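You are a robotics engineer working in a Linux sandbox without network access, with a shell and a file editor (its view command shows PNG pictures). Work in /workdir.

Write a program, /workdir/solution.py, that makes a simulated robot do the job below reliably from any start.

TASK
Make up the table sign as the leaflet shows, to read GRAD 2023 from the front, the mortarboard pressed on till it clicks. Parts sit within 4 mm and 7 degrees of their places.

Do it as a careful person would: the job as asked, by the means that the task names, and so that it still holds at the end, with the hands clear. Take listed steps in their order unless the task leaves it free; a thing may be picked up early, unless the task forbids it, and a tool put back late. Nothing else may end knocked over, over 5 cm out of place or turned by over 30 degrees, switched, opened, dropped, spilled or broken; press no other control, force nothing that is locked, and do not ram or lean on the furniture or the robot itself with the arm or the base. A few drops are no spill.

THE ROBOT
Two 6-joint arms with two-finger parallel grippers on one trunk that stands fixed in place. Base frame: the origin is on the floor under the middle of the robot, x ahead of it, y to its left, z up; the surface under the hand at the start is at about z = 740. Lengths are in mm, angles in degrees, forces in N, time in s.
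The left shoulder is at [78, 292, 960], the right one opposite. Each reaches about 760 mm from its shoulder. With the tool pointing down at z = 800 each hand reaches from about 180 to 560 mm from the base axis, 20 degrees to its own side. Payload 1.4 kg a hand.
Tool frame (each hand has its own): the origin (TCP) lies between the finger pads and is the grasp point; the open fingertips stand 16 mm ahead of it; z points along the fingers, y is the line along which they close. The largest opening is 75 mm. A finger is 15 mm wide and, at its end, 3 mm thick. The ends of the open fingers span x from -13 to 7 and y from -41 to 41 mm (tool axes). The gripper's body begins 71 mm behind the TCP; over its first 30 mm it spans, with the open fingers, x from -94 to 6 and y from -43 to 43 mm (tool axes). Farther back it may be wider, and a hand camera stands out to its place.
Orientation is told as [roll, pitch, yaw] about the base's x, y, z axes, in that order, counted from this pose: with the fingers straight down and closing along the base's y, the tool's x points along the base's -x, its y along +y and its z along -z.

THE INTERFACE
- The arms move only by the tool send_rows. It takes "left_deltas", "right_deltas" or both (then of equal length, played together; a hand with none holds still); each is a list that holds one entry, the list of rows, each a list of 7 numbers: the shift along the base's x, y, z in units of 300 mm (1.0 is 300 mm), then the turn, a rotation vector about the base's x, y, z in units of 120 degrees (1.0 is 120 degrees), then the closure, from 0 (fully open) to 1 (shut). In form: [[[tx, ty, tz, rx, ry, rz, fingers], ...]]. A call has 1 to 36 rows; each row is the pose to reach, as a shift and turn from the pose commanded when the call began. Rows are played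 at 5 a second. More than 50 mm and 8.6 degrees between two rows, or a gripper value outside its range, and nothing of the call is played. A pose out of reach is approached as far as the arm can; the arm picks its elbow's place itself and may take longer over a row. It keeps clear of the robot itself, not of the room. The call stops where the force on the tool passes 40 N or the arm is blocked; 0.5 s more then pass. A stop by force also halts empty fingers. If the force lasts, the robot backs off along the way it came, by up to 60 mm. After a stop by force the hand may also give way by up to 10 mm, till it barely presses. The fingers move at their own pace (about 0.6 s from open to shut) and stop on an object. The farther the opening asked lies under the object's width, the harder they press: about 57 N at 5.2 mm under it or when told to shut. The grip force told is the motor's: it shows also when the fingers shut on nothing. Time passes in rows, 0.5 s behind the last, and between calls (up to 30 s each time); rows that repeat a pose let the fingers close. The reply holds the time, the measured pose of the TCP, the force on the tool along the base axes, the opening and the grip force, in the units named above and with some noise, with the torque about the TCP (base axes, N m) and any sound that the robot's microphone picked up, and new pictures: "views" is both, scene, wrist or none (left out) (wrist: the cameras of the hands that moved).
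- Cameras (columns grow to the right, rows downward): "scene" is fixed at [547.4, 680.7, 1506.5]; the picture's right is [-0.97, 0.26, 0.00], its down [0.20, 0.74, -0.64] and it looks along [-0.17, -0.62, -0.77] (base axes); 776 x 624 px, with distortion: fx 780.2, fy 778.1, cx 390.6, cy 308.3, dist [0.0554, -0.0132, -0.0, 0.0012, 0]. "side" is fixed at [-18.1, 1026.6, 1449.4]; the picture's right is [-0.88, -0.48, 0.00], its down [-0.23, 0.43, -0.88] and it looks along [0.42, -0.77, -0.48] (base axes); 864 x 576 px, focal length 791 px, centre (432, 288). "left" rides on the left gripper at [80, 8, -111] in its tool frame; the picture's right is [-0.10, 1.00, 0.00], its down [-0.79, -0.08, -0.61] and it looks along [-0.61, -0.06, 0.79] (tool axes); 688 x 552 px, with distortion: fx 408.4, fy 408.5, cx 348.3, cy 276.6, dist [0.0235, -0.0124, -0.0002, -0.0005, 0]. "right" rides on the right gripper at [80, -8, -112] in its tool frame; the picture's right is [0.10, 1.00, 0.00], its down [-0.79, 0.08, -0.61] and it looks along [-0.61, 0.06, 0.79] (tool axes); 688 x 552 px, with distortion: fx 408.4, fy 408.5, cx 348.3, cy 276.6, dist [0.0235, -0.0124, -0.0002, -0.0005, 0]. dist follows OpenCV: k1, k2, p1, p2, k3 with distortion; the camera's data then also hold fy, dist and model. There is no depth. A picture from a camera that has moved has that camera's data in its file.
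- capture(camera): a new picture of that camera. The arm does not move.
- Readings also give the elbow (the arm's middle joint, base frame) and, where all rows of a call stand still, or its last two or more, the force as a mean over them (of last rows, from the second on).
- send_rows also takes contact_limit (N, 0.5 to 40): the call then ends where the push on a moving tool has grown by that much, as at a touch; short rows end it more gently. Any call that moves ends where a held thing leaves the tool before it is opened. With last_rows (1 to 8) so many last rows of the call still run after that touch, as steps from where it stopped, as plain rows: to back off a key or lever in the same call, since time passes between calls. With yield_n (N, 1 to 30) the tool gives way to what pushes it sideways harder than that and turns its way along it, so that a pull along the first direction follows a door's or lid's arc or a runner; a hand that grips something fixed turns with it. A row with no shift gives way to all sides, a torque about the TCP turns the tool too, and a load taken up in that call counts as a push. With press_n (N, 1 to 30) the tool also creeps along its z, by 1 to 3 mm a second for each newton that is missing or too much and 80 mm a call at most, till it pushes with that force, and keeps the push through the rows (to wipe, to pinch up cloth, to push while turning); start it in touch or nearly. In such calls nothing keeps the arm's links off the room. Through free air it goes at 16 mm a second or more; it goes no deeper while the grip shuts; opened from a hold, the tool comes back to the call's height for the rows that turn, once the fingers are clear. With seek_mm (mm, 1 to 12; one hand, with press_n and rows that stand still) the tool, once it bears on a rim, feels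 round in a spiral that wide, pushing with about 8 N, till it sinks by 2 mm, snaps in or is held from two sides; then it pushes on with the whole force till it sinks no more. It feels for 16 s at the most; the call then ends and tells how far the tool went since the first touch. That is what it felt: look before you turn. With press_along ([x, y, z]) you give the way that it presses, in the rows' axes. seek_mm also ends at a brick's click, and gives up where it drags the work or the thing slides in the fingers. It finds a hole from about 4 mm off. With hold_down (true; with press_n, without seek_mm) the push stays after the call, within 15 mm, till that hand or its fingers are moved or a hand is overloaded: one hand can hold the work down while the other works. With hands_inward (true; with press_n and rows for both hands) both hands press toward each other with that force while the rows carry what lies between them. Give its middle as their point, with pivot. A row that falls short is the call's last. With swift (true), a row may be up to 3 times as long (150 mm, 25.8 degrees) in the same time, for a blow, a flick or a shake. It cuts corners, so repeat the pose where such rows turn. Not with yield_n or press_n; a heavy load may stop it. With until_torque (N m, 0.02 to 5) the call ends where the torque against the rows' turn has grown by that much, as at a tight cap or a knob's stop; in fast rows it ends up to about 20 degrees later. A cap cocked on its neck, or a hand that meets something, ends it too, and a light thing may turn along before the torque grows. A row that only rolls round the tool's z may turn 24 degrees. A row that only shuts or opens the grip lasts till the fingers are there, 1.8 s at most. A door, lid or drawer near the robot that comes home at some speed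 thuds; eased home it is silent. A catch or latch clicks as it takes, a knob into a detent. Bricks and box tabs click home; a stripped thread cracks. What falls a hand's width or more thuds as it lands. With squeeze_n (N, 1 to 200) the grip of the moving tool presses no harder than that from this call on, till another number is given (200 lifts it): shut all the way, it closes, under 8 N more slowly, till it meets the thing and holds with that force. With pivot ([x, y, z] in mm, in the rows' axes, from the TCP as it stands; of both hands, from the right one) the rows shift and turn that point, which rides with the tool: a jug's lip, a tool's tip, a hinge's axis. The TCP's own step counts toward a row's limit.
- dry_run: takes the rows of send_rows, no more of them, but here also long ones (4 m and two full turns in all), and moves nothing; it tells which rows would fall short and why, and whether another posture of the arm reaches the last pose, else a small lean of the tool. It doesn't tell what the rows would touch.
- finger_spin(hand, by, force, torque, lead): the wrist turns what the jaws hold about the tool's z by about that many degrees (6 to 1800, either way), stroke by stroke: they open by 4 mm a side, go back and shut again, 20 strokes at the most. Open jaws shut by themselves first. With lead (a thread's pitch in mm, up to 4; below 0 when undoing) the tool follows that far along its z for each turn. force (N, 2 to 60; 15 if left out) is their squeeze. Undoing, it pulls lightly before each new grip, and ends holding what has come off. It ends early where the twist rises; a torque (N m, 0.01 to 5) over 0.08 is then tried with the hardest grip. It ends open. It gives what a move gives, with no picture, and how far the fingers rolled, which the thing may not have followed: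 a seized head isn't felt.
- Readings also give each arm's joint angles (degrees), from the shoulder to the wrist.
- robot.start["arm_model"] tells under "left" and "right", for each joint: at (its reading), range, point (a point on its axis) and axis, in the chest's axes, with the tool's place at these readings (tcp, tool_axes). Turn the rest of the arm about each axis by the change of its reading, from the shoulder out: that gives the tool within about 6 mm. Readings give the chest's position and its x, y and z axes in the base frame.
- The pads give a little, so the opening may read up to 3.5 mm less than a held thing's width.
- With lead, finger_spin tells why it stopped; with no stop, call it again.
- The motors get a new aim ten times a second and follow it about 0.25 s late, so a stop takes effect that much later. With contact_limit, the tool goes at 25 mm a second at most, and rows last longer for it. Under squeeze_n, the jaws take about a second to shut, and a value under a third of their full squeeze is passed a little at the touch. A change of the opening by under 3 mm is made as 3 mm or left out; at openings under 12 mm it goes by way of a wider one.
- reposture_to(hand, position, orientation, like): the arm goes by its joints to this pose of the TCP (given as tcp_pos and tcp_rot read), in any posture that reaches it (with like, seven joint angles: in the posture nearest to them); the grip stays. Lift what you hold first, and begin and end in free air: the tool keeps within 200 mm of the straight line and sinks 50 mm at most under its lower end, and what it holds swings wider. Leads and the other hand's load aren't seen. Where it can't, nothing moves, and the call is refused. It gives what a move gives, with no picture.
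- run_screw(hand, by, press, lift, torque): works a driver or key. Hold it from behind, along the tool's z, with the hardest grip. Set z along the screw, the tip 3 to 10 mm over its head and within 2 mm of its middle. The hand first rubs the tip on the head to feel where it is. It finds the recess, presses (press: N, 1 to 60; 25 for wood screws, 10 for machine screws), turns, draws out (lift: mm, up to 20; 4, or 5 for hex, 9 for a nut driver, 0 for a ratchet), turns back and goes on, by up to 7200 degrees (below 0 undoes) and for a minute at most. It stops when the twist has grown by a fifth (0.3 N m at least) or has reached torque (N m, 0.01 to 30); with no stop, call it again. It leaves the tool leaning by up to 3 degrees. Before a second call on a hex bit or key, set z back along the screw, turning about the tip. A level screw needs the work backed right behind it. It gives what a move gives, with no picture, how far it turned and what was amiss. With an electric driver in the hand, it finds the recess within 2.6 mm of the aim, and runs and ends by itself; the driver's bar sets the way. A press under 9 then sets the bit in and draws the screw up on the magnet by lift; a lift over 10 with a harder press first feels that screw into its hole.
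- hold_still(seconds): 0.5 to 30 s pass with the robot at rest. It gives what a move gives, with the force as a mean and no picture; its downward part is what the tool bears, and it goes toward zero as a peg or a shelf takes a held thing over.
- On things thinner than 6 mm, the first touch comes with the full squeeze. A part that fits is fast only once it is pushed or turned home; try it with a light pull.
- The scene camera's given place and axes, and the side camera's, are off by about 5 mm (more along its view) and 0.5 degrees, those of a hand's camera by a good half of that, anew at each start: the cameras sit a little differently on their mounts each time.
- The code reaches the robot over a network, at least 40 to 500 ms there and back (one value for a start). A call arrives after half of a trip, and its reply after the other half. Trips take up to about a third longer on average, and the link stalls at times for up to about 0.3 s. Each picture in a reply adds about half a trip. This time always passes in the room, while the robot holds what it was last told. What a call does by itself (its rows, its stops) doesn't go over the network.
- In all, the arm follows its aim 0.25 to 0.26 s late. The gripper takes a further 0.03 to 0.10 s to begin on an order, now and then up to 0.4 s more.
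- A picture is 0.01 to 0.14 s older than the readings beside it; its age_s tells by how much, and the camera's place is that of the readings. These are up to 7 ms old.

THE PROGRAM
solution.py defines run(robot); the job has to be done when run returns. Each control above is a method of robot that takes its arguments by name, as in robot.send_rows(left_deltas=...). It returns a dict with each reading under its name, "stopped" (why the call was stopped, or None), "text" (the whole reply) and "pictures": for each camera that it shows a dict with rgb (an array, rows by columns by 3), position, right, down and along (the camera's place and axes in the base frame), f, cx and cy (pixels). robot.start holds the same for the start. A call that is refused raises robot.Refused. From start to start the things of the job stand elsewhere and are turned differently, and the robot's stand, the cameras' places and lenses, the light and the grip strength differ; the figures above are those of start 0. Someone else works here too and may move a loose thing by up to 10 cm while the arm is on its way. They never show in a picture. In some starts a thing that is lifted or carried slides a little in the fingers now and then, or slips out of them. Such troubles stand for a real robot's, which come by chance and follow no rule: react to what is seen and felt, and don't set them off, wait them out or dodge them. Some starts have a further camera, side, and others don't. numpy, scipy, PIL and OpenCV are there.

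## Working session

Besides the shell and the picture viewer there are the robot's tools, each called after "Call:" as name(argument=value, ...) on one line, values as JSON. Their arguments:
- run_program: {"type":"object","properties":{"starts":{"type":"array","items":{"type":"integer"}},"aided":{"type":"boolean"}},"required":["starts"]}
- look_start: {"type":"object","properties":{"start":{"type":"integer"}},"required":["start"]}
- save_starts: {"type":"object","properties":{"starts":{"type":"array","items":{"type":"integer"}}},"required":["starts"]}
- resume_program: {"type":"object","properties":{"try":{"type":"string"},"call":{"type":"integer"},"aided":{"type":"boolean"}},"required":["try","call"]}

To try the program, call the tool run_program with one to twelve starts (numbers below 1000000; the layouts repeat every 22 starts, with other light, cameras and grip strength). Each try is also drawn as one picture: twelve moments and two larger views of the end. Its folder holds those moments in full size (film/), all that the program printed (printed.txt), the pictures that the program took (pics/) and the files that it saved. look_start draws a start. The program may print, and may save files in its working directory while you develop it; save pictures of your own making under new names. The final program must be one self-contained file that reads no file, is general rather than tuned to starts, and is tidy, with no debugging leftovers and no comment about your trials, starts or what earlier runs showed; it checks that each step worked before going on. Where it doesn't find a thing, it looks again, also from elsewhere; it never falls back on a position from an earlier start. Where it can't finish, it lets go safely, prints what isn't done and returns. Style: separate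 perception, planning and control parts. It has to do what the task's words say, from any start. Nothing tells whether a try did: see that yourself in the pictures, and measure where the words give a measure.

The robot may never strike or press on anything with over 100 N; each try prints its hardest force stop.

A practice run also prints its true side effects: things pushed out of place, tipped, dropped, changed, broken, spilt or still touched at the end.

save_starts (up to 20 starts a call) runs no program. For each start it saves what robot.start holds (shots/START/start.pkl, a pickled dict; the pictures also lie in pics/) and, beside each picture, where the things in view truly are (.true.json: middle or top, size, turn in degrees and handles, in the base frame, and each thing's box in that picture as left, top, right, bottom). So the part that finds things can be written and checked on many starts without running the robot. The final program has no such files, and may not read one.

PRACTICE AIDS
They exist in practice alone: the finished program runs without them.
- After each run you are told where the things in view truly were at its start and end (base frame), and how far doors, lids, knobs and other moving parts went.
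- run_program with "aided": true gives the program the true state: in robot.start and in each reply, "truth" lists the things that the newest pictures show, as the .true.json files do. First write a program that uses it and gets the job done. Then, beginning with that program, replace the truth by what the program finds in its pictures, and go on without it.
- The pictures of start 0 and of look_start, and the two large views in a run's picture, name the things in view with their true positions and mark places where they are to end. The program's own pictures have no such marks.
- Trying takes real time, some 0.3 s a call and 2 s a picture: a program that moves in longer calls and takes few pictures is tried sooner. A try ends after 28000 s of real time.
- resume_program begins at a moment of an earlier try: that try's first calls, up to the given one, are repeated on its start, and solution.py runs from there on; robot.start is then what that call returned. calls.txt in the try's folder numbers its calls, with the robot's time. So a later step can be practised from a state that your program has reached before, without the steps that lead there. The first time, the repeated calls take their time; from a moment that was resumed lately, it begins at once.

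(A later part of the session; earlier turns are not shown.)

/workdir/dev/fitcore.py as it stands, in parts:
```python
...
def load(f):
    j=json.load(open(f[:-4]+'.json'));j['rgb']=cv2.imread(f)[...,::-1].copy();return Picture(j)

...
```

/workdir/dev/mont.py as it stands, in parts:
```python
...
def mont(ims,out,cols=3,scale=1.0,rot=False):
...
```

```bash
cd /workdir; cat dev/fitcore.py; cat dev/kin.py; cat dev/exlib.py
```

```text
exec(open('/workdir/src/a_geometry.py').read())
GOLD, WHITE, NAVY, BLACK = range(4)
CREASE, FOLD, SMOOTH, PAINT = range(4)

def edge(a, b, normal, second_normal, colour, kind=CREASE, weight=1.0):
    return np.r_[a, b, normal, second_normal, colour, kind, weight]

def prism_edges(outline, low, high, colour, smooth=False, ends=(True, True)):
    """Edges of an outline (matter on its left) that is drawn out along z."""
    edges = []
    sides = np.roll(outline, -1, 0) - outline
    normals = np.c_[unit(sides[:, ::-1] * (1, -1)), np.zeros(len(sides))]
    for i, (a, side) in enumerate(zip(outline, sides)):
        for z, cap, wanted in ((low, -Z, ends[0]), (high, Z, ends[1])):
            if wanted:
                edges.append(edge(np.r_[a, z], np.r_[a + side, z], cap, normals[i], colour))
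        convex = np.cross(normals[i - 1], normals[i])[2] > 0
        kind = SMOOTH if smooth else CREASE if convex else FOLD
        edges.append(edge(np.r_[a, low], np.r_[a, high], normals[i - 1], normals[i], colour, kind))
    return edges

def moved_edges(T, edges):
    edges = np.array(edges)
    R = T[:3, :3].T
    return list(np.c_[apply(T, edges[:, :3]), apply(T, edges[:, 3:6]), edges[:, 6:9] @ R, edges[:, 9:12] @ R, edges[:, 12:]])

class Shape:
    def __init__(s,edges,distance,centre,radius): s.edges=np.array(edges);s.distance=distance;s.centre=np.array(centre,float);s.radius=radius

class Picture:
    def __init__(self, data):
        self.rgb = data["rgb"]
        self.height, self.width = self.rgb.shape[:2]
        self.focal = np.array([data["f"], data.get("fy", data["f"])])
        self.centre = np.array([data["cx"], data["cy"]])
        self.lens = np.asarray(data.get("dist", np.zeros(5)), float)
        u, _, vt = np.linalg.svd(np.c_[data["right"], data["down"], data["along"]])
        self.told = pose(u @ vt, data["position"])
        image = cv2.GaussianBlur(self.rgb.astype(np.float32), (0, 0), 0.7)
        dx, dy = (cv2.Scharr(image, -1, *axis, scale=1 / 32) for axis in ((1, 0), (0, 1)))
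        level = (cv2.GaussianBlur(image.mean(2), (0, 0), 4.0) + 30.0) ** 2
        self.tensor = np.dstack([(dx * dx).mean(2), (dx * dy).mean(2), (dy * dy).mean(2)]) / level[..., None]
    def project(self, points):
        xy = points[..., :2] / np.maximum(points[..., 2:], 1.0)
        x, y = xy[..., 0], xy[..., 1]
        r2 = np.minimum(x * x + y * y, 2.0)
        k1, k2, p1, p2, k3 = self.lens
        radial = 1 + r2 * (k1 + r2 * (k2 + r2 * k3))
        bent = np.stack([x * radial + 2 * p1 * x * y + p2 * (r2 + 2 * x * x),
                         y * radial + p1 * (r2 + 2 * y * y) + 2 * p2 * x * y], -1)
        return bent * self.focal + self.centre
    def shows(self, pixels, border=3):
        return ((pixels >= border) & (pixels < (self.width - 1 - border, self.height - 1 - border))).all(-1)

def sample(image, pixels, method=cv2.INTER_LINEAR):
    return cv2.remap(image, pixels.astype(np.float32), None, method, borderMode=cv2.BORDER_REPLICATE)

def hidden(points, eye, shape, T, margin):
    local = apply(inverse(T), points); ray = apply(inverse(T), eye) - local
    length = np.linalg.norm(ray, axis=1); ray /= length[:, None]
    middle = ((shape.centre - local) * ray).sum(1)
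    half2 = shape.radius ** 2 - ((local + middle[:, None] * ray - shape.centre) ** 2).sum(1)
    half = np.sqrt(np.maximum(half2, 0))
    t, end = np.maximum(middle - half, 1.5), np.minimum(middle + half, length)
    result = np.zeros(len(points), bool)
    live = np.flatnonzero((half2 > 0) & (t < end))
    for k in range(40):
        if not len(live): break
        gap = shape.distance(local[live] + t[live, None] * ray[live]) - margin
        result[live[gap < 0]] = True
        t[live] += np.maximum(gap, 1.0 + 0.1 * k)
        live = live[(gap >= 0) & (t[live] < end[live])]
    return result

def edge_samples(pic, shape, T, spacing=4.0, others=()):
    """T: shape in camera frame"""
    E = shape.edges
    eye = inverse(T)[:3, 3]
    ends = pic.project(apply(T, E[:, :6].reshape(-1, 2, 3)))
    length = np.minimum(np.linalg.norm(ends[:, 1] - ends[:, 0], axis=1), 1500)
    count = np.round(length / spacing).astype(int)
    index = np.repeat(np.arange(len(E)), count)
    share = np.concatenate([(np.arange(n) + 0.5) / n for n in count if n])
    e = E[index]
    points = e[:, :3] + share[:, None] * (e[:, 3:6] - e[:, :3])
    view = unit(eye - points)
    first, second = (e[:, 6:9] * view).sum(1), (e[:, 9:12] * view).sum(1)
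    both = np.minimum(first, second) > 0
    kind = e[:, 13]
    keep = np.where(kind == FOLD, both, np.maximum(first, second) > 0) & ~((kind == SMOOTH) & both)
    cam = apply(T, points)
    keep &= (cam[:, 2] > 30) & pic.shows(pic.project(cam))
    keep[keep] = ~hidden(points[keep], eye, shape, np.eye(4), -0.3)
    for sh, To, m in others:
        keep[keep] = ~hidden(cam[keep], np.zeros(3), sh, To, m)
    return index[keep], share[keep]

def geometry(pic, E, T, index, share):
    e = E[index]
    cam = apply(T, e[:, :3] + share[:, None] * (e[:, 3:6] - e[:, :3]))
    px = pic.project(cam)
    t = unit(pic.project(cam + 0.5 * unit(e[:, 3:6] - e[:, :3]) @ T[:3, :3].T) - px)
    return px, t[:, ::-1] * (1, -1)

def strength(pic, px, n, offsets):
    J = sample(pic.tensor, px[:, None] + offsets[None, :, None] * n[:, None], cv2.INTER_CUBIC)
    across = J[..., 0] * n[:, :1] ** 2 + 2 * J[..., 1] * n[:, :1] * n[:, 1:] + J[..., 2] * n[:, 1:] ** 2
    along = J[..., 0] + J[..., 2] - across
    return np.sqrt(np.maximum(across, 0)), np.sqrt(np.maximum(along, 0))

def match(pic, px, n, w):
    off = np.arange(-w - 0.5, w + 0.51, 0.5)
    g, t = strength(pic, px, n, off)
    peak = (g[:, 1:-1] > g[:, :-2]) & (g[:, 1:-1] >= g[:, 2:]) & (g[:, 1:-1] > 2.5 * t[:, 1:-1]) & (g[:, 1:-1] > 0.015)
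    sc = peak * np.sqrt(g[:, 1:-1]) * np.exp(-0.5 * (off[1:-1] / (0.6 * w)) ** 2)
    k = sc.argmax(1) + 1; i = np.arange(len(k))
    a, b, c = g[i, k - 1], g[i, k], g[i, k + 1]
    s = off[k] + 0.25 * (a - c) / np.minimum(a - 2 * b + c, -1e-9)
    return sc.max(1) > 0, s, b

import json
def load(f):
    j=json.load(open(f[:-4]+'.json'));j['rgb']=cv2.imread(f)[...,::-1].copy();return Picture(j)

def overlay(pic,px,ok=None,scale=2,gamma=0.6,im=None):
    if im is None:
        im=(255*(pic.rgb[...,::-1]/255.)**gamma).astype(np.uint8)
        im=cv2.resize(im,None,fx=scale,fy=scale,interpolation=cv2.INTER_CUBIC)
    for i,p in enumerate(px):
        c=(0,255,0) if ok is None or ok[i] else (0,0,255)
        cv2.circle(im,tuple(np.round(((p+0.5)*scale-0.5)*16).astype(int)),14,c,-1,cv2.LINE_AA,4)
    return im

def bundle(build,x0,views,windows=(6,4,3,2,1.5,1.5),sig=None,verbose=True,spacing=4.0):
    """views: list of [pic,T,others]; refines model params x and poses"""
    from scipy.optimize import least_squares
    x=np.array(x0,float);nx=len(x);sig=np.ones(nx) if sig is None else np.array(sig,float)
    for w in windows:
        sh=build(x);dE=[build(x+0.01*np.eye(nx)[k]).edges for k in range(nx)]
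        N=nx+6*len(views);H=np.zeros((N,N));g=np.zeros(N);res=[]
        for v,(pic,T,oth) in enumerate(views):
            idx,share=edge_samples(pic,sh,T,spacing,oth)
            px,n=geometry(pic,sh.edges,T,idx,share)
            ok,s,b=match(pic,px,n,w)
            J=np.zeros((len(px),N))
            for k in range(nx): J[:,k]=((geometry(pic,dE[k],T,idx,share)[0]-px)*n).sum(1)/0.01
            for k in range(6): J[:,nx+6*v+k]=((geometry(pic,sh.edges,nudged(T,np.eye(6)[k]*0.01),idx,share)[0]-px)*n).sum(1)/0.01
            wt=ok*(b/(b+0.03))/(1+(s/(0.35*w))**2)
            H+=J.T@(J*wt[:,None]);g+=J.T@(s*wt);res.append((ok.mean(),np.sqrt(np.median(s[ok]**2))))
        H[np.arange(nx),np.arange(nx)]+=0.3/sig**2;g[:nx]+=0.3*(np.array(x0)-x)/sig**2
        H+=1e-3*np.eye(N)
        d=np.linalg.solve(H,g);x+=d[:nx]
        for v in range(len(views)): views[v][1]=nudged(views[v][1],d[nx+6*v:nx+6*v+6])
    if verbose: print(np.round(res,2).tolist())
    return x

def coarse(pic,sh,T,sd,w=40,others=(),seed=0):
    rng=np.random.default_rng(seed)
    for w,blur in ((w,3),(w//2,2),(8,1)):
        idx,share=edge_samples(pic,sh,T,8,others)
        px,n=geometry(pic,sh.edges,T,idx,share)
        off=np.arange(-w,w+1.)
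        g,t=strength(pic,px,n,off);g=np.maximum(g-1.5*t,0);S=g/(g+0.03)
        S=ndimage.gaussian_filter1d(ndimage.maximum_filter1d(S,blur,axis=1),blur*0.7,axis=1);S[:,[0,-1]]=S.mean()
        J=np.stack([((geometry(pic,sh.edges,nudged(T,np.eye(6)[k]*0.01),idx,share)[0]-px)*n).sum(1)/0.01 for k in range(6)],1)
        m=np.zeros(6);C=sd.copy() if sd.ndim==2 else np.diag(sd**2.)
        for it in range(6):
            D=rng.multivariate_normal(m,C,2000)
            sc=S[np.arange(len(S)),np.clip(np.round(D@J.T)+w,0,2*w).astype(int)].mean(1)
            top=D[np.argsort(-sc)[:40]];m=top.mean(0);C=np.cov(top.T)*1.3+1e-4*np.eye(6)
        T=nudged(T,top[0]);sd=sd*(0.25 if sd.ndim==2 else 0.5)
    return T
import numpy as np
from scipy.spatial.transform import Rotation as Rot
DOWN = np.diag([-1.0, 1.0, -1.0])
def rotv(v): return Rot.from_rotvec(np.radians(v)).as_matrix()
def rx(a): return rotv([a,0,0])
def ry(a): return rotv([0,a,0])
def rz(a): return rotv([0,0,a])
def pose(R,p):
    T=np.eye(4);T[:3,:3]=R;T[:3,3]=p;return T
def read_pose(r,h):
    return pose(Rot.from_euler('xyz',r[h+'_tcp_rot'],degrees=True).as_matrix()@DOWN,r[h+'_tcp_pos'])
def fk_poe(m,q,chest=(0,0,960)):
    T=np.eye(4)
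    for i in range(7):
        a=np.array(m['axis'][i]);p=np.array(m['point'][i])
        if not a.any(): continue
        R=rotv(a/np.linalg.norm(a)*(q[i]-m['at'][i]))
        T=T@pose(R,p-R@p)
    T=T@pose(np.array(m['tool_axes']).T,m['tcp'])
    T[:3,3]+=chest
    return T
LIM=np.array([[-148,173],[-88,118],[2,175],[-88,88],[2,178],[-118,118]],float)
L1,L2,L3=264.0,np.hypot(245,60),74.0
BEND=np.degrees(np.arctan2(60,245))
WT=np.array([44.0,0,166.3])
def side(h): return 1.0 if h=='left' else -1.0
def fk(h,q):
    s=side(h)
    R=rz(-s*q[0]);p=np.array([60,300*s,960.])+R@[20,0,0]
    R1=R@ry(q[1]);p=p+R1@[0,0,L1]
    R2=R@ry(q[1]+q[2]-90);p=p+R2@[245,0,60]
    R3=R@ry(q[1]+q[2]+q[3]-180);p=p+R3@[0,0,-L3]
    R4=R3@rx(s*(q[4]-90))@rz(s*q[5])@DOWN
    return pose(R4,p+R4@WT)
def ik_all(h,T):
    s=side(h);R=T[:3,:3];W=T[:3,3]-R@WT-[60,300*s,960]
    az=np.degrees(np.arctan2(W[1],W[0]));r=np.hypot(W[0],W[1])-20
    M=rz(-az)@R@DOWN
    a,b,c=Rot.from_matrix(M).as_euler('YXZ',degrees=True)
    x=r+L3*np.sin(np.radians(a));z=W[2]+L3*np.cos(np.radians(a))
    d=np.hypot(x,z)
    cs=(d*d-L1*L1-L2*L2)/(2*L1*L2)
    if abs(cs)>1: return None
    e=np.degrees(np.arccos(cs))
    q1=np.degrees(np.arctan2(x,z)-np.arctan2(L2*np.sin(np.radians(e)),L1+L2*cs))
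    q2=e+BEND
    return np.array([-s*az,q1,q2,(a+360-q1-q2)%360-180,90+s*b,s*c])
def ik(h,T,margin=0):
    q=ik_all(h,T)
    if q is None or (q<LIM[:,0]+margin).any() or (q>LIM[:,1]-margin).any(): return None
    return q
import pickle
def q_of(r,h): return np.delete(np.array(r[h+'_joint angles']),2)
class Ex:
    def __init__(s,robot): s.robot=robot;s.r=robot.start;s.n=0;s.g={'left':0,'right':0};s.log=[]
    def go(s,h,T,g=None,views='none',step=1.0,**kw):
        if g is not None: s.g[h]=g
        T0=read_pose(s.r,h);q0=q_of(s.r,h);q1=ik(h,T)
        if q1 is None: print('unreachable',ik_all(h,T));return
        n=max(1,int(np.ceil(abs(q1-q0).max()/(5*step))))
        while True:
            Ts=[T0]+[fk(h,q0+(q1-q0)*(i+1)/n) for i in range(n)]
            ok=all(np.linalg.norm(a[:3,3]-b[:3,3])<45*step and np.degrees(Rot.from_matrix(b[:3,:3]@a[:3,:3].T).magnitude())<8 for a,b in zip(Ts,Ts[1:]))
            if ok:break
            n+=1
        for k in range(0,n,34):
            base=Ts[k];rows=[]
            for t in Ts[k+1:k+35]:
                rows.append(list((t[:3,3]-base[:3,3])/300)+list(np.degrees(Rot.from_matrix(t[:3,:3]@base[:3,:3].T).as_rotvec())/120)+[s.g[h]])
            rows.append(rows[-1])
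            s.r=s.robot.send_rows(**{h+'_deltas':[[[float(x) for x in r] for r in rows]]},views=views,**kw)
        T1=read_pose(s.r,h)
        print(h,'err',(T1[:3,3]-T[:3,3]).round(1),np.degrees(Rot.from_matrix(T1[:3,:3]@T[:3,:3].T).as_rotvec()).round(1),'q',q_of(s.r,h),'F',s.r[h+'_force'],s.r['stopped'],s.r['clock'])
    def snap(s,c):
        r=s.robot.capture(camera=c);s.log.append((c,dict(s.r,pictures=None),r));return r
    def save(s): pickle.dump(s.log,open('log.pkl','wb'))
def tool(p,yaw=0,pitch=0,roll=0): return pose(rz(yaw)@ry(-pitch)@rx(roll)@DOWN,p)
```

View /workdir/start0/pics/000_scene.png

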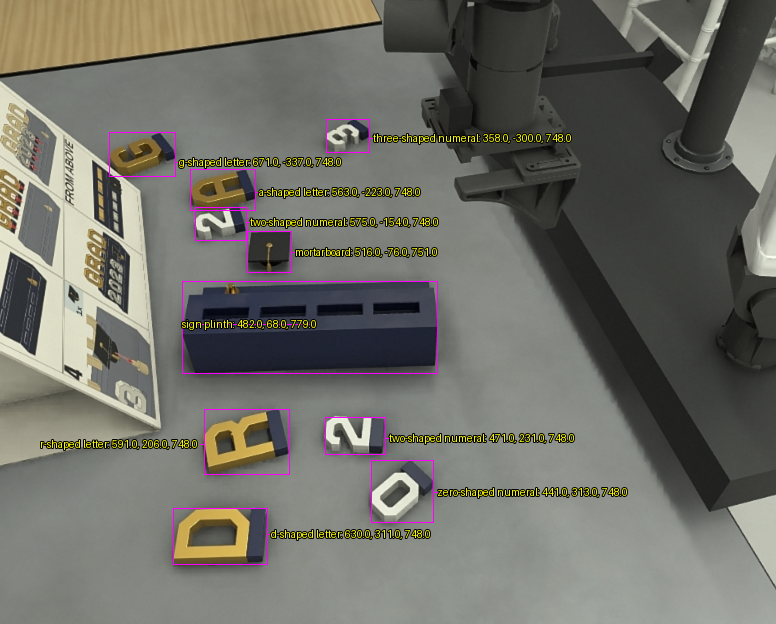

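```bash
cd /workdir; cat dev/explore.py dev/fit_plinth.py dev/fit_glyph.py dev/mont.py dev/t6.py; ls runs/*/pics | head -120; cat shots/0/pics/000_scene.true.json | head -c 2500
```

```text
def run(robot):
    e=Ex(robot)
    h='right'
    out=[]
    T=tool([400,-200,900],20,20)
    e.go(h,T)
    eul=Rot.from_matrix(T[:3,:3]@DOWN).as_euler('xyz',degrees=True)
    e.r=robot.reposture_to(hand=h,position=[float(x) for x in T[:3,3]],orientation=[float(x) for x in eul]);print(e.r['text'])
    cmd=[T]
    def send(Ts,g=0,**kw):
        b=cmd[0];rows=[[float(x) for x in list((t[:3,3]-b[:3,3])/300)+list(np.degrees(Rot.from_matrix(t[:3,:3]@b[:3,:3].T).as_rotvec())/120)+[g]] for t in Ts]
        e.r=robot.send_rows(**{h+'_deltas':[rows]},**kw);cmd[0]=Ts[-1]
        out.append((ik_all(h,Ts[-1]),dict(e.r,pictures=None)))
    q0=ik(h,T)
    for j in range(6):
        for d in (3,2.5,2,1.5,1,0,-1,-3,-2,-1,0):
            q=q0.copy();q[j]+=d
            send([fk(h,q)]*3)
    pat=np.array([0.8,0.8,-0.8,1,1,1.])
    for amp in (1.6,1.6,-1.6,1.2):
        send([fk(h,q0+pat*amp*0.8**i*(-1)**i) for i in range(12) for k in range(2)]+[T]*3)
    pickle.dump(out,open('fric.pkl','wb'))
    print(robot.dry_run(right_deltas=[[[0.5,0,0,0,0,0,0],[1,0,0,0,0,0,0]]]))
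    e.go(h,tool([440,-30,880],0,25));e.go(h,tool([440,-30,880],0,25));e.snap(h)
    e.go(h,tool([452,-31,845],0,25));e.snap(h)
    e.go(h,tool([452,-31,808],0,25),step=0.3);e.snap(h)
    e.r=robot.send_rows(right_deltas=[[[0,0,0,0,0,0,1]]*5]);e.g[h]=1;print(e.r['text'])
    e.go(h,tool([452,-31,860],0,25),step=0.3);e.snap(h)
    e.r=robot.hold_still(seconds=1);print(e.r['text'])
    e.go(h,tool([380,0,860],70,25),step=0.5);e.snap(h)
    e.go(h,tool([380,0,810],70,25),step=0.3);e.snap(h)
    e.r=robot.send_rows(right_deltas=[[[0,0,0,0,0,0,0]]*5]);e.g[h]=0
    e.go(h,tool([380,-20,900],70,25),step=0.5);e.snap(h)
    e.save()
exec(open('/workdir/dev/fitcore.py').read())
import sys,pickle;sys.path.insert(0,'dev')
from mont import mont
np.set_printoptions(precision=2,suppress=True,linewidth=200)
def plinth(x):
    h1,d,lp,ly,n0,npitch,ny,cl,ch,dep,px,py,pr,ph,qr,qh,D,H=x
    prof=np.array([(-D,0),(D,0),(D,H),(d,H),(d,h1),(-D,h1)])
    E=moved_edges(pose(np.c_[Y,Z,X]),prism_edges(prof,-145,145,NAVY))
    slots=[((i-1.5)*lp,ly,H,26) for i in range(4)]+[(n0+i*npitch,ny,h1,18) for i in range(4)]
    for cx,cy,z,w in slots:
        for grow,zz,n1,n2,kind in ((cl+ch,z,0,1,CREASE),(cl,z-ch,1,2,CREASE)):
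            r=rectangle(cx-w-grow,cy-8-grow,cx+w+grow,cy+8+grow)
            for a,b,nn in zip(r,np.roll(r,-1,0),(Y,-X,-Y,X)):
                ns=(Z,unit(Z+nn),nn)
                E.append(edge(np.r_[a,zz],np.r_[b,zz],ns[n1],ns[n2],NAVY,kind))
        r=rectangle(cx-w-cl,cy-8-cl,cx+w+cl,cy+8+cl)
        for a,b,nn in zip(r,np.roll(r,-1,0),(Y,-X,-Y,X)):
            E.append(edge(np.r_[a,z-dep],np.r_[b,z-dep],Z,nn,NAVY,FOLD))
    E+=prism_edges(circle((px,py),pr),h1,h1+ph,GOLD,True)
    E+=prism_edges(circle((px,py),qr,12),h1+ph,h1+ph+qh,GOLD,True,(False,False))
    E+=prism_edges(circle((px,py),qr-1.5,8),h1+ph+qh,h1+ph+qh+1.5,GOLD,True,(False,True))
    def dist(p):
        s=np.minimum(box_distance(p,(-145,-D,0),(145,D,h1)),box_distance(p,(-145,d,0),(145,D,H)))
        for cx,cy,z,w in slots:
            s=np.maximum(s,-box_distance(p,(cx-w-cl,cy-8-cl,z-dep),(cx+w+cl,cy+8+cl,z+5)))
        return np.minimum(s,np.minimum(cylinder_distance(p,(px,py),pr,h1,h1+ph),cylinder_distance(p,(px,py),qr-0.5,h1,h1+ph+qh)))
    return Shape(E,dist,(0,0,39),165)
x0=[23,0,66,30,-110,50,-30,0.5,1.2,15,104,-35,9.5,18,5,12,60,78]
if __name__=='__main__':
  views=[]
  for f,P in [(f'runs/004_start0/pics/{n}.png',pose(rot_z(-13)[:3,:3],[482,68,740])) for n in ('014_left','016_left','041_right','043_right','045_right','000_left')]+[(f'runs/005_start0/pics/{n}.png',pose(rot_z(-10)[:3,:3],[477,122,740])) for n in ('047_right','054_left','057_left')]:
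    pic=load(f);T=inverse(pic.told)@P
    A=lever(T[:3,3]-[0,0,-60]);C=A@np.diag(np.array([6,6,6,2,2,2.])**2)@A.T
    T=coarse(pic,plinth(x0),T,C)
    views.append([pic,T,()])
  x=bundle(plinth,x0,views,(4,3,2,2,1.5,1.5,1.2,1.2,1.2));print(x)
  ims=[]
  for pic,T,_ in views:
    sh=plinth(x);px,n=geometry(pic,sh.edges,T,*edge_samples(pic,sh,T));ims.append(overlay(pic,px,match(pic,px,n,1)[0]))
  mont(ims,'dev/m.png',3,0.45,True);mont([ims[1][::-1,::-1][600:,:900],ims[3][::-1,::-1][600:,400:1300]],'dev/m2.png',2)
exec(open('/workdir/dev/fitcore.py').read())
import sys,glob,pickle;sys.path.insert(0,'dev')
from mont import mont
np.set_printoptions(precision=2,suppress=True,linewidth=200)
G={'G':[[(-14.5,15),(14.5,15),(26,26.5),(26,53),(-3,53),(-3,41),(14,41),(14,31.5),(9.5,27),(-9.5,27),(-14,31.5),(-14,70.5),(-9.5,75),(9.5,75),(14,70.5),(14,61),(26,61),(26,75.5),(14.5,87),(-14.5,87),(-26,75.5),(-26,26.5)]],
'R':[[(-26,15),(-14,15),(-14,44),(6,44),(14,37),(14,15),(26,15),(26,42),(19.5,48),(26,54.5),(26,75.5),(14.5,87),(-26,87)],[(-14,56),(-14,75),(9.5,75),(14,70.5),(14,60),(10,56)]],
'A':[[(-26,15),(-14,15),(-14,40),(14,40),(14,15),(26,15),(26,70),(10.5,87),(-10.5,87),(-26,70)],[(-14,52),(-14,65.5),(-5.5,75),(5.5,75),(14,65.5),(14,52)]],
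'D':[[(-26,15),(10.5,15),(26,30.5),(26,71.5),(10.5,87),(-26,87)],[(-14,27),(-14,75),(5.5,75),(14,66.5),(14,35.5),(5.5,27)]],
'2':[[(-18,15),(18,15),(18,24),(-9,24),(-9,27),(18,43),(18,57),(10,65),(-10,65),(-18,57),(-18,47.5),(-9,47.5),(-9,53),(-6,56),(6,56),(9,53),(9,48),(-18,32.5)]],
'0':[[(-10,15),(10,15),(18,23.5),(18,56.5),(10,65),(-10,65),(-18,56.5),(-18,23.5)],[(-9,27),(-9,53),(-6,56),(6,56),(9,53),(9,27),(6,24),(-6,24)]],
'3':[[(-10,15),(10,15),(18,23.5),(18,37.5),(15,40),(18,43),(18,57),(10,65),(-10,65),(-18,57),(-18,49.5),(-9,49.5),(-9,53),(-6,56),(6,56),(9,53),(9,47.5),(6,44.5),(-6,44.5),(-6,35.5),(6,35.5),(9,32.5),(9,27),(6,24),(-6,24),(-9,27),(-9,30),(-18,30),(-18,23.5)]]}
def glyph(k):
    w=26 if k in 'GRAD' else 18;H=87 if w==26 else 65
    x0=np.r_[np.concatenate(G[k]).ravel(),8,15,w]
    fix=np.isin(abs(x0),(w,w-12 if w==26 else w-9,15,H));sig=np.where(fix,0.003,0.7);sig[-3:]=0.5
    m=np.zeros((500,400),np.uint8)
    foot=lambda w,f:np.array([(-w+1.5,0),(w-1.5,0),(w,1.5),(w,f),(-w,f),(-w,1.5)])
    cv2.fillPoly(m,[np.round((np.array(o)+(50,15))*4).astype(np.int32) for o in G[k]],1);cv2.fillPoly(m,[np.round((foot(w,15)+(50,15))*4).astype(np.int32)],1)
    sd=(ndimage.distance_transform_edt(1-m)-ndimage.distance_transform_edt(m)+m)/4
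    def dist(p):
        a=ndimage.map_coordinates(sd,[(p[:,2]+15)*4,(p[:,0]+50)*4],order=1,mode='nearest');b=abs(p[:,1])-8
        return np.hypot(np.maximum(a,0),np.maximum(b,0))+np.minimum(np.maximum(a,b),0)
    def build(x):
        E=[];i=0
        for o in G[k]:
            E+=prism_edges(x[i:i+2*len(o)].reshape(-1,2),-x[-3],x[-3],GOLD);i+=2*len(o)
        E+=prism_edges(foot(x[-1],x[-2]),-x[-3],x[-3],NAVY)
        return Shape(moved_edges(rot_x(90),E),dist,(0,0,H/2),H*0.6)
    return build,x0,sig,H
def cap(x):
    w,t,top,r,br,bh,tl=x
    E=prism_edges(rectangle(-w,-w,w,w),top-t,top,BLACK)+prism_edges(circle((0,0),r),0,top-t,BLACK,True,(True,False))+prism_edges(circle((0,0),br,10),top,top+bh,GOLD,True)
    E+=prism_edges(rectangle(-0.9,-w-1,0.9,-br),top,top+1.6,GOLD,False,(False,True))
    return Shape(E,lambda p:np.minimum(box_distance(p,(-w,-w,top-t),(w,w,top)),cylinder_distance(p,(0,0),r,0,top)),(0,0,11),42)
tr=[('G',671,-337,-71),('R',591,206,-89),('A',563,-223,-84),('D',630,311,-104),('2',471,231,-109),('2',575,-154,-87),('0',441,313,-62),('3',358,-300,-63),('c',516,-78,167)]
files=[f for f in sorted(glob.glob('runs/00[45]_start0/pics/*.png')) if '000_' not in f]
pics=[load(f) for f in files];ims=[]
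for k in sys.argv[1]:
    if k=='c': build,x0,sig,H=cap,[27,3,20,15,4.5,2,0],[.01,1,2,3,1,1,1],0
    else: build,x0,sig,H=glyph(k)
    views=[]
    for kk,x,y,a in tr:
        if kk!=k: continue
        P=shift(x,y,748)@rot_z(a)@rot_x(-90)@shift(0,0,-H/2) if k!='c' else shift(x,y,740)@rot_z(a)
        for pic in pics:
            T=inverse(pic.told)@P;c=apply(T,build(x0).centre);u=pic.project(c)
            if not (40<c[2]<(260 if k!='c' else 300) and 40<u[0]<650 and 30<u[1]<(215 if k!='c' else 330)): continue
            A=lever(T[:3,3]-[0,0,-60]);C=A@np.diag(np.array([6,6,6,2,2,2.])**2)@A.T
            best=[]
            for seed in range(3):
                T1=coarse(pic,build(x0),T,C,seed=seed);px,n=geometry(pic,build(x0).edges,T1,*edge_samples(pic,build(x0),T1))
                best.append((match(pic,px,n,1.5)[0].mean(),T1))
            sc,T1=max(best,key=lambda b:b[0])
            if sc>(0.6 if k!='c' else 0.5): views.append([pic,T1,()])
    if k=='c': bundle(build,x0,views,(8,6,4),sig=sig,spacing=3)
    x=bundle(build,x0,views,(3,2,2,1.5,1.5,1.2,1.2),sig=sig,spacing=3)
    print(k,len(views),np.round(x,1).tolist())
    for pic,T,_ in views[:2 if k!='c' else 5]:
        sh=build(x);px,n=geometry(pic,sh.edges,T,*edge_samples(pic,sh,T));im=overlay(pic,px,match(pic,px,n,1)[0])
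        c=np.clip(px.mean(0)*2,200,(1176,904)).astype(int);ims.append(im[c[1]-200:c[1]+200,c[0]-200:c[0]+200])
mont(ims,'dev/m.png',5,0.9,True)
import sys,cv2,numpy as np
def mont(ims,out,cols=3,scale=1.0,rot=False):
    ims=[cv2.imread(f) if isinstance(f,str) else f for f in ims]
    if rot: ims=[i[::-1,::-1] for i in ims]
    h=max(i.shape[0] for i in ims);w=max(i.shape[1] for i in ims)
    ims=[np.pad(i,((0,h-i.shape[0]),(0,w-i.shape[1]),(0,0))) for i in ims]
    while len(ims)%cols: ims.append(np.zeros_like(ims[0]))
    m=np.vstack([np.hstack(ims[i:i+cols]) for i in range(0,len(ims),cols)])
    if scale!=1: m=cv2.resize(m,None,fx=scale,fy=scale,interpolation=cv2.INTER_AREA if scale<1 else cv2.INTER_CUBIC)
    cv2.imwrite(out,m)
if __name__=='__main__':
    mont(sys.argv[5:],sys.argv[1],int(sys.argv[2]),float(sys.argv[3]),sys.argv[4]=='r')
exec(open('/workdir/dev/fitcore.py').read())
import pickle
from scipy.optimize import least_squares
np.set_printoptions(precision=1,suppress=True,linewidth=200)
DOWN=pose(np.diag([-1.,1,-1]))
def rp(r,h): return pose(Rotation.from_euler('xyz',r[h+'_tcp_rot'],degrees=True).as_matrix(),r[h+'_tcp_pos'])@DOWN
ref={}
for h in HANDS:
  M=[];S=[]
  for s in range(40):
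    st=pickle.load(open(f'shots/{s}/start.pkl','rb'));pic=Picture(st['pictures'][h])
    M.append(inverse(rp(st,h))@pic.told)
    g=np.log(pic.rgb.mean(2).astype(np.float32)+10)
    if s==0: g0=g
    row=[]
    for x,y in ((230,490),(440,480),(370,430) if h=='left' else (300,430)):
        r=cv2.matchTemplate(g[y-30:y+55,x-60:x+60],g0[y-10:y+35,x-35:x+35],cv2.TM_CCOEFF_NORMED);_,v,_,p=cv2.minMaxLoc(r);row+=[p[0]-25,p[1]-20]
    S.append(row)
  D=np.array([difference(m,M[0]) for m in M]);print(h,'told mean',nudged(M[0],D.mean(0))[:3].round(4).tolist(),'sd',D.std(0).round(2));print(np.array(S)[:10].tolist(),np.std(S,0));ref[h]=nudged(M[0],D.mean(0))
pic=load('runs/005_start0/pics/054_left.png');Ci=inverse(ref['left'])
pts={'tipA':((239,222),(323,216),-1),'tipB':((463,204),(376,211),1),'A outer base':((46,420),(186,410),-1),'A inner base':((139,416),(283,406),-1),'A knee':((197,268),(297,264),-1),'B knee':((507,249),(402,257),1),'A2':((64,390),(196,385),-1),'B2':((633,338),(492,352),1),'B3':((672,395),(510,403),1),'Bend':((362,418),(214,432),1),'crack':((158,384),(295,380),-1)}
for k,(a,b,s) in pts.items():
    r=least_squares(lambda p:np.r_[pic.project(apply(Ci,p+[0,s*37.45,0]))-a,pic.project(apply(Ci,p+[0,s*7.8,0]))-b],[0,0,0.]);print(k,r.x,r.fun)
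runs/002_start1/pics:
000_left.json
000_left.png
000_right.json
000_right.png
000_scene.json
000_scene.png
000_side.json
000_side.png

runs/004_start0/pics:
000_left.json
000_left.png
000_right.json
000_right.png
000_scene.json
000_scene.png
000_side.json
000_side.png
002_left.json
002_left.png
005_left.json
005_left.png
007_left.json
007_left.png
009_left.json
009_left.png
010_left.json
010_left.png
011_left.json
011_left.png
014_left.json
014_left.png
016_left.json
016_left.png
019_left.json
019_left.png
021_left.json
021_left.png
023_left.json
023_left.png
026_left.json
026_left.png
029_right.json
029_right.png
032_right.json
032_right.png
034_right.json
034_right.png
037_right.json
037_right.png
041_right.json
041_right.png
043_right.json
043_right.png
045_right.json
045_right.png

runs/005_start0/pics:
000_left.json
000_left.png
000_right.json
000_right.png
000_scene.json
000_scene.png
000_side.json
000_side.png
002_left.json
002_left.png
005_left.json
005_left.png
007_left.json
007_left.png
009_left.json
009_left.png
012_left.json
012_left.png
014_left.json
014_left.png
017_left.json
017_left.png
019_left.json
019_left.png
023_right.json
023_right.png
025_right.json
025_right.png
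028_right.json
028_right.png
029_right.json
029_right.png
031_right.json
031_right.png
033_right.json
033_right.png
036_right.json
036_right.png
038_right.json
038_right.png
041_right.json
041_right.png
043_right.json
043_right.png
047_right.json
047_right.png
048_right.json
048_right.png
053_right.json
053_right.png
054_left.json
054_left.png
056_right.json
056_right.png
057_left.json
057_left.png
058_right.json
058_right.png
060_left.json
060_left.png
061_right.json
{"time_s": 0.0, "things": [{"name": "sign plinth", "centre": [482.0, 68.0, 779.0], "size": [290.0, 120.0, 78.0], "yaw": -13.0, "tilt": 0, "foot_top_z": [740.0, 818.0], "box": [182, 281, 437, 373]}, {"name": "g-shaped letter", "centre": [671.0, -337.0, 748.0], "size": [52.0, 16.0, 87.0], "yaw": -71.0, "tilt": 90, "foot_top_z": [740.0, 756.0], "box": [109, 132, 175, 176]}, {"name": "r-shaped letter", "centre": [591.0, 206.0, 748.0], "size": [52.0, 16.0, 87.0], "yaw": -89.0, "tilt": 90, "foot_top_z": [740.0, 756.0], "box": [204, 409, 289, 474]}, {"name": "a-shaped letter", "centre": [563.0, -223.0, 748.0], "size": [52.0, 16.0, 87.0], "yaw": -84.0, "tilt": 90, "foot_top_z": [740.0, 756.0], "box": [190, 169, 255, 210]}, {"name": "d-shaped letter", "centre": [630.0, 311.0, 748.0], "size": [52.0, 16.0, 87.0], "yaw": -104.0, "tilt": 90, "foot_top_z": [740.0, 756.0], "box": [173, 508, 267, 564]}, {"name": "two-shaped numeral", "centre": [575.0, -154.0, 748.0], "size": [36.0, 16.0, 65.0], "yaw": -87.0, "tilt": 90, "foot_top_z": [740.0, 756.0], "box": [195, 207, 246, 240]}, {"name": "zero-shaped numeral", "centre": [441.0, 313.0, 748.0], "size": [36.0, 16.0, 65.0], "yaw": -62.0, "tilt": 90, "foot_top_z": [740.0, 756.0], "box": [371, 460, 433, 522]}, {"name": "two-shaped numeral", "centre": [471.0, 231.0, 748.0], "size":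 [36.0, 16.0, 65.0], "yaw": -109.0, "tilt": 90, "foot_top_z": [740.0, 756.0], "box": [325, 417, 385, 454]}, {"name": "three-shaped numeral", "centre": [358.0, -300.0, 748.0], "size": [36.0, 16.0, 65.0], "yaw": -63.0, "tilt": 90, "foot_top_z": [740.0, 756.0], "box": [326, 119, 369, 152]}, {"name": "mortarboard", "centre": [516.0, -76.0, 751.0], "size": [54.0, 58.0, 22.0], "yaw": 167.0, "tilt": 0, "foot_top_z": [740.0, 762.0], "box": [247, 231, 291, 272]}]}
```

```bash
cd /workdir; python3 dev/mont.py dev/m.png 3 0.8 r runs/005_start0/pics/000_left.png runs/005_start0/pics/054_left.png runs/005_start0/pics/047_right.png runs/004_start0/pics/014_left.png runs/005_start0/pics/041_right.png runs/005_start0/pics/060_left.png; ls runs/005_start0/pics | tail -12; ls runs/007_start1/pics
```

```text
062_left.json
062_left.png
063_right.json
063_right.png
064_left.json
064_left.png
065_left.json
065_left.png
066_left.json
066_left.png
069_left.json
069_left.png
000_left.json
000_left.png
000_right.json
000_right.png
000_scene.json
000_scene.png
000_side.json
000_side.png
093_right.json
093_right.png
095_right.json
095_right.png
098_right.json
098_right.png
101_right.json
101_right.png
105_right.json
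105_right.png
107_right.json
107_right.png
111_right.json
111_right.png
```

View /workdir/dev/m.png

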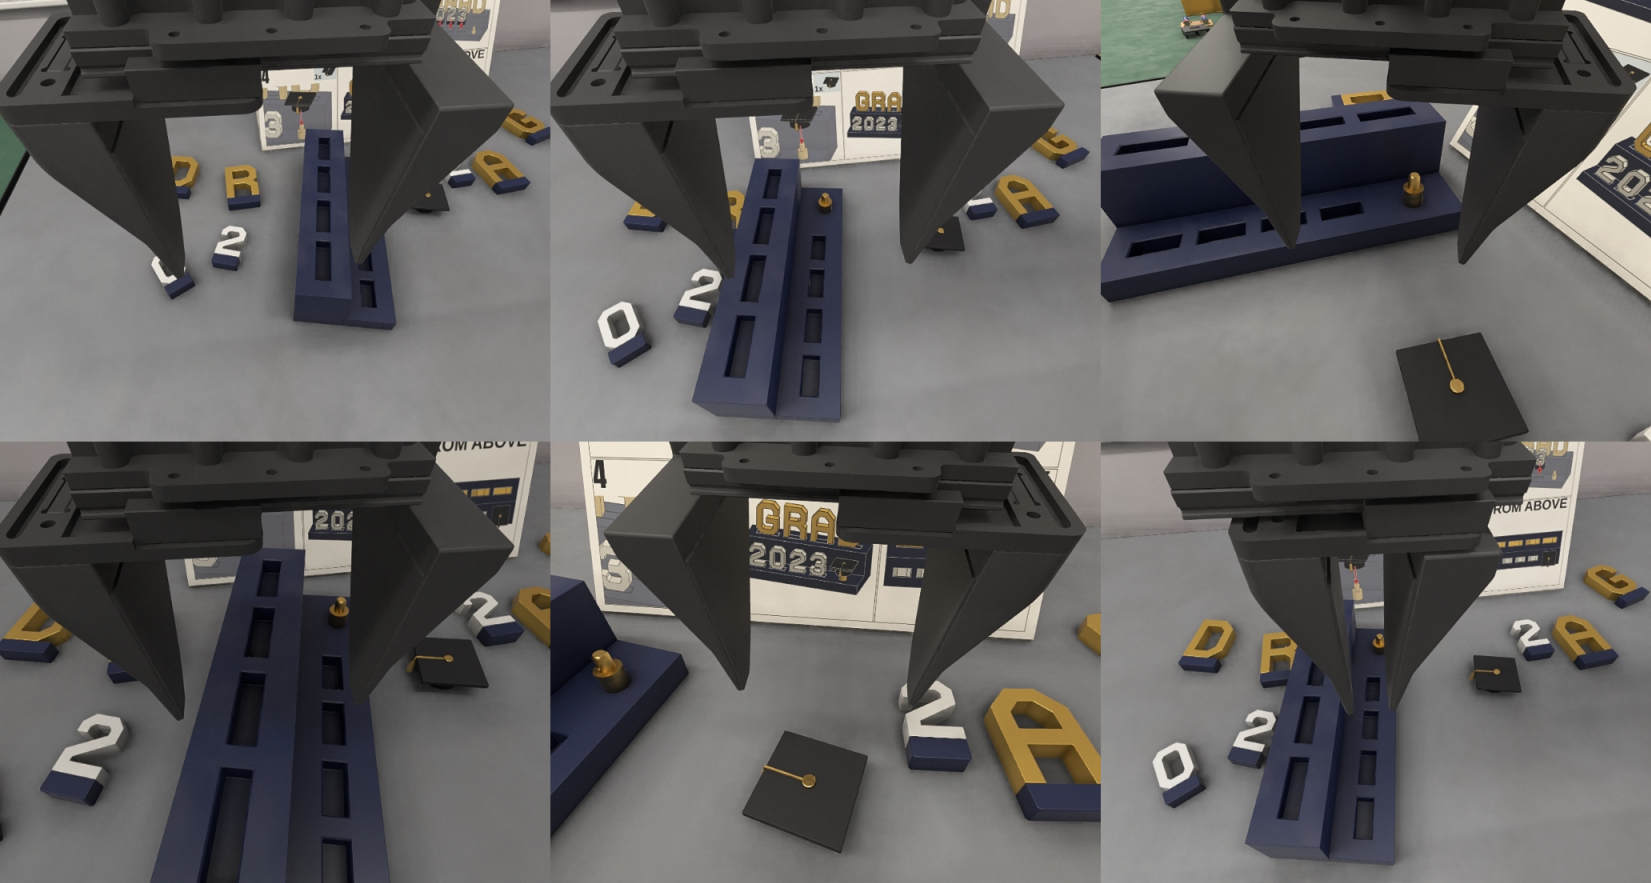

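```bash
cd /workdir; python3 - <<'E'
import cv2,numpy as np,sys,json,glob,pickle
sys.path.insert(0,'dev')
from mont import mont
a=cv2.imread('runs/005_start0/pics/041_right.png')[::-1,::-1]
c1=cv2.resize(a[290:490,490:688],None,fx=4,fy=4,interpolation=cv2.INTER_CUBIC)
g=(255*(a/255.)**0.6).astype(np.uint8)
c2=cv2.resize(g[340:540,220:420],None,fx=4,fy=4,interpolation=cv2.INTER_CUBIC)
mont([c1,c2],'dev/m.png',2)
zs=set();ch=[]
for s in range(40):
    t=json.load(open(f'shots/{s}/pics/000_scene.true.json'))['things']
    zs|={x['foot_top_z'][0] for x in t}
    st=pickle.load(open(f'shots/{s}/start.pkl','rb'));ch.append(np.r_[st['chest position'],np.array(st['chest axes'])[0],st['left_tcp_pos'],st['right_tcp_pos']])
print(zs,np.min(ch,0),np.max(ch,0)); print(st.keys()); print(st['arm_model']['left'])
E
python3 dev/mont.py dev/m2.png 3 0.8 r runs/005_start0/pics/06[1-6]_*.png
```

```text
{740.0} [-2.000e-01 -2.000e-01  9.598e+02  1.000e+00  0.000e+00  0.000e+00
  2.485e+02  6.800e+01  9.796e+02  2.428e+02 -4.853e+02  9.790e+02] [ 2.0000e-01  3.0000e-01  9.6020e+02  1.0000e+00  4.0000e-04  0.0000e+00
  3.5910e+02  4.8000e+02  1.0335e+03  3.1830e+02 -3.6600e+01  1.0290e+03]
dict_keys(['stopped', 'text', 'clock', 'left_tcp_pos', 'left_tcp_rot', 'left_force', 'left_wrist_torque', 'left_width', 'left_gripper_force', 'left_joint angles', 'left_elbow', 'right_tcp_pos', 'right_tcp_rot', 'right_force', 'right_wrist_torque', 'right_width', 'right_gripper_force', 'right_joint angles', 'right_elbow', 'chest position', 'chest axes', 'pictures', 'arm_model'])
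{'at': [9.2, 3.87, 0.0, 99.96, 76.26, 90.44, 9.3], 'range': [[-148.0, 173.0], [-88.0, 118.0], [0.0, 0.0], [2.0, 175.0], [-88.0, 88.0], [2.0, 178.0], [-118.0, 118.0]], 'point': [[60.0, 300.0, -40.9], [79.7, 296.8, 0.0], [79.7, 296.8, 0.0], [97.3, 293.9, 263.4], [346.3, 253.6, 263.1], [385.2, 247.3, 189.0], [346.2, 253.9, 153.8]], 'axis': [[0.0, 0.0, -1.0], [0.1599, 0.9871, 0.0], [0.0, 0.0, 0.0], [0.1599, 0.9871, 0.0], [0.1599, 0.9871, 0.0], [0.9871, -0.1599, -0.0015], [0.0002, -0.0078, 1.0]], 'slides': [False, False, False, False, False, False, False], 'tcp': [302.2, 254.8, 22.8], 'tool_axes': [[-1.0, -0.0018, 0.0002], [-0.0017, 1.0, 0.0078], [-0.0002, 0.0078, -1.0]]}
```

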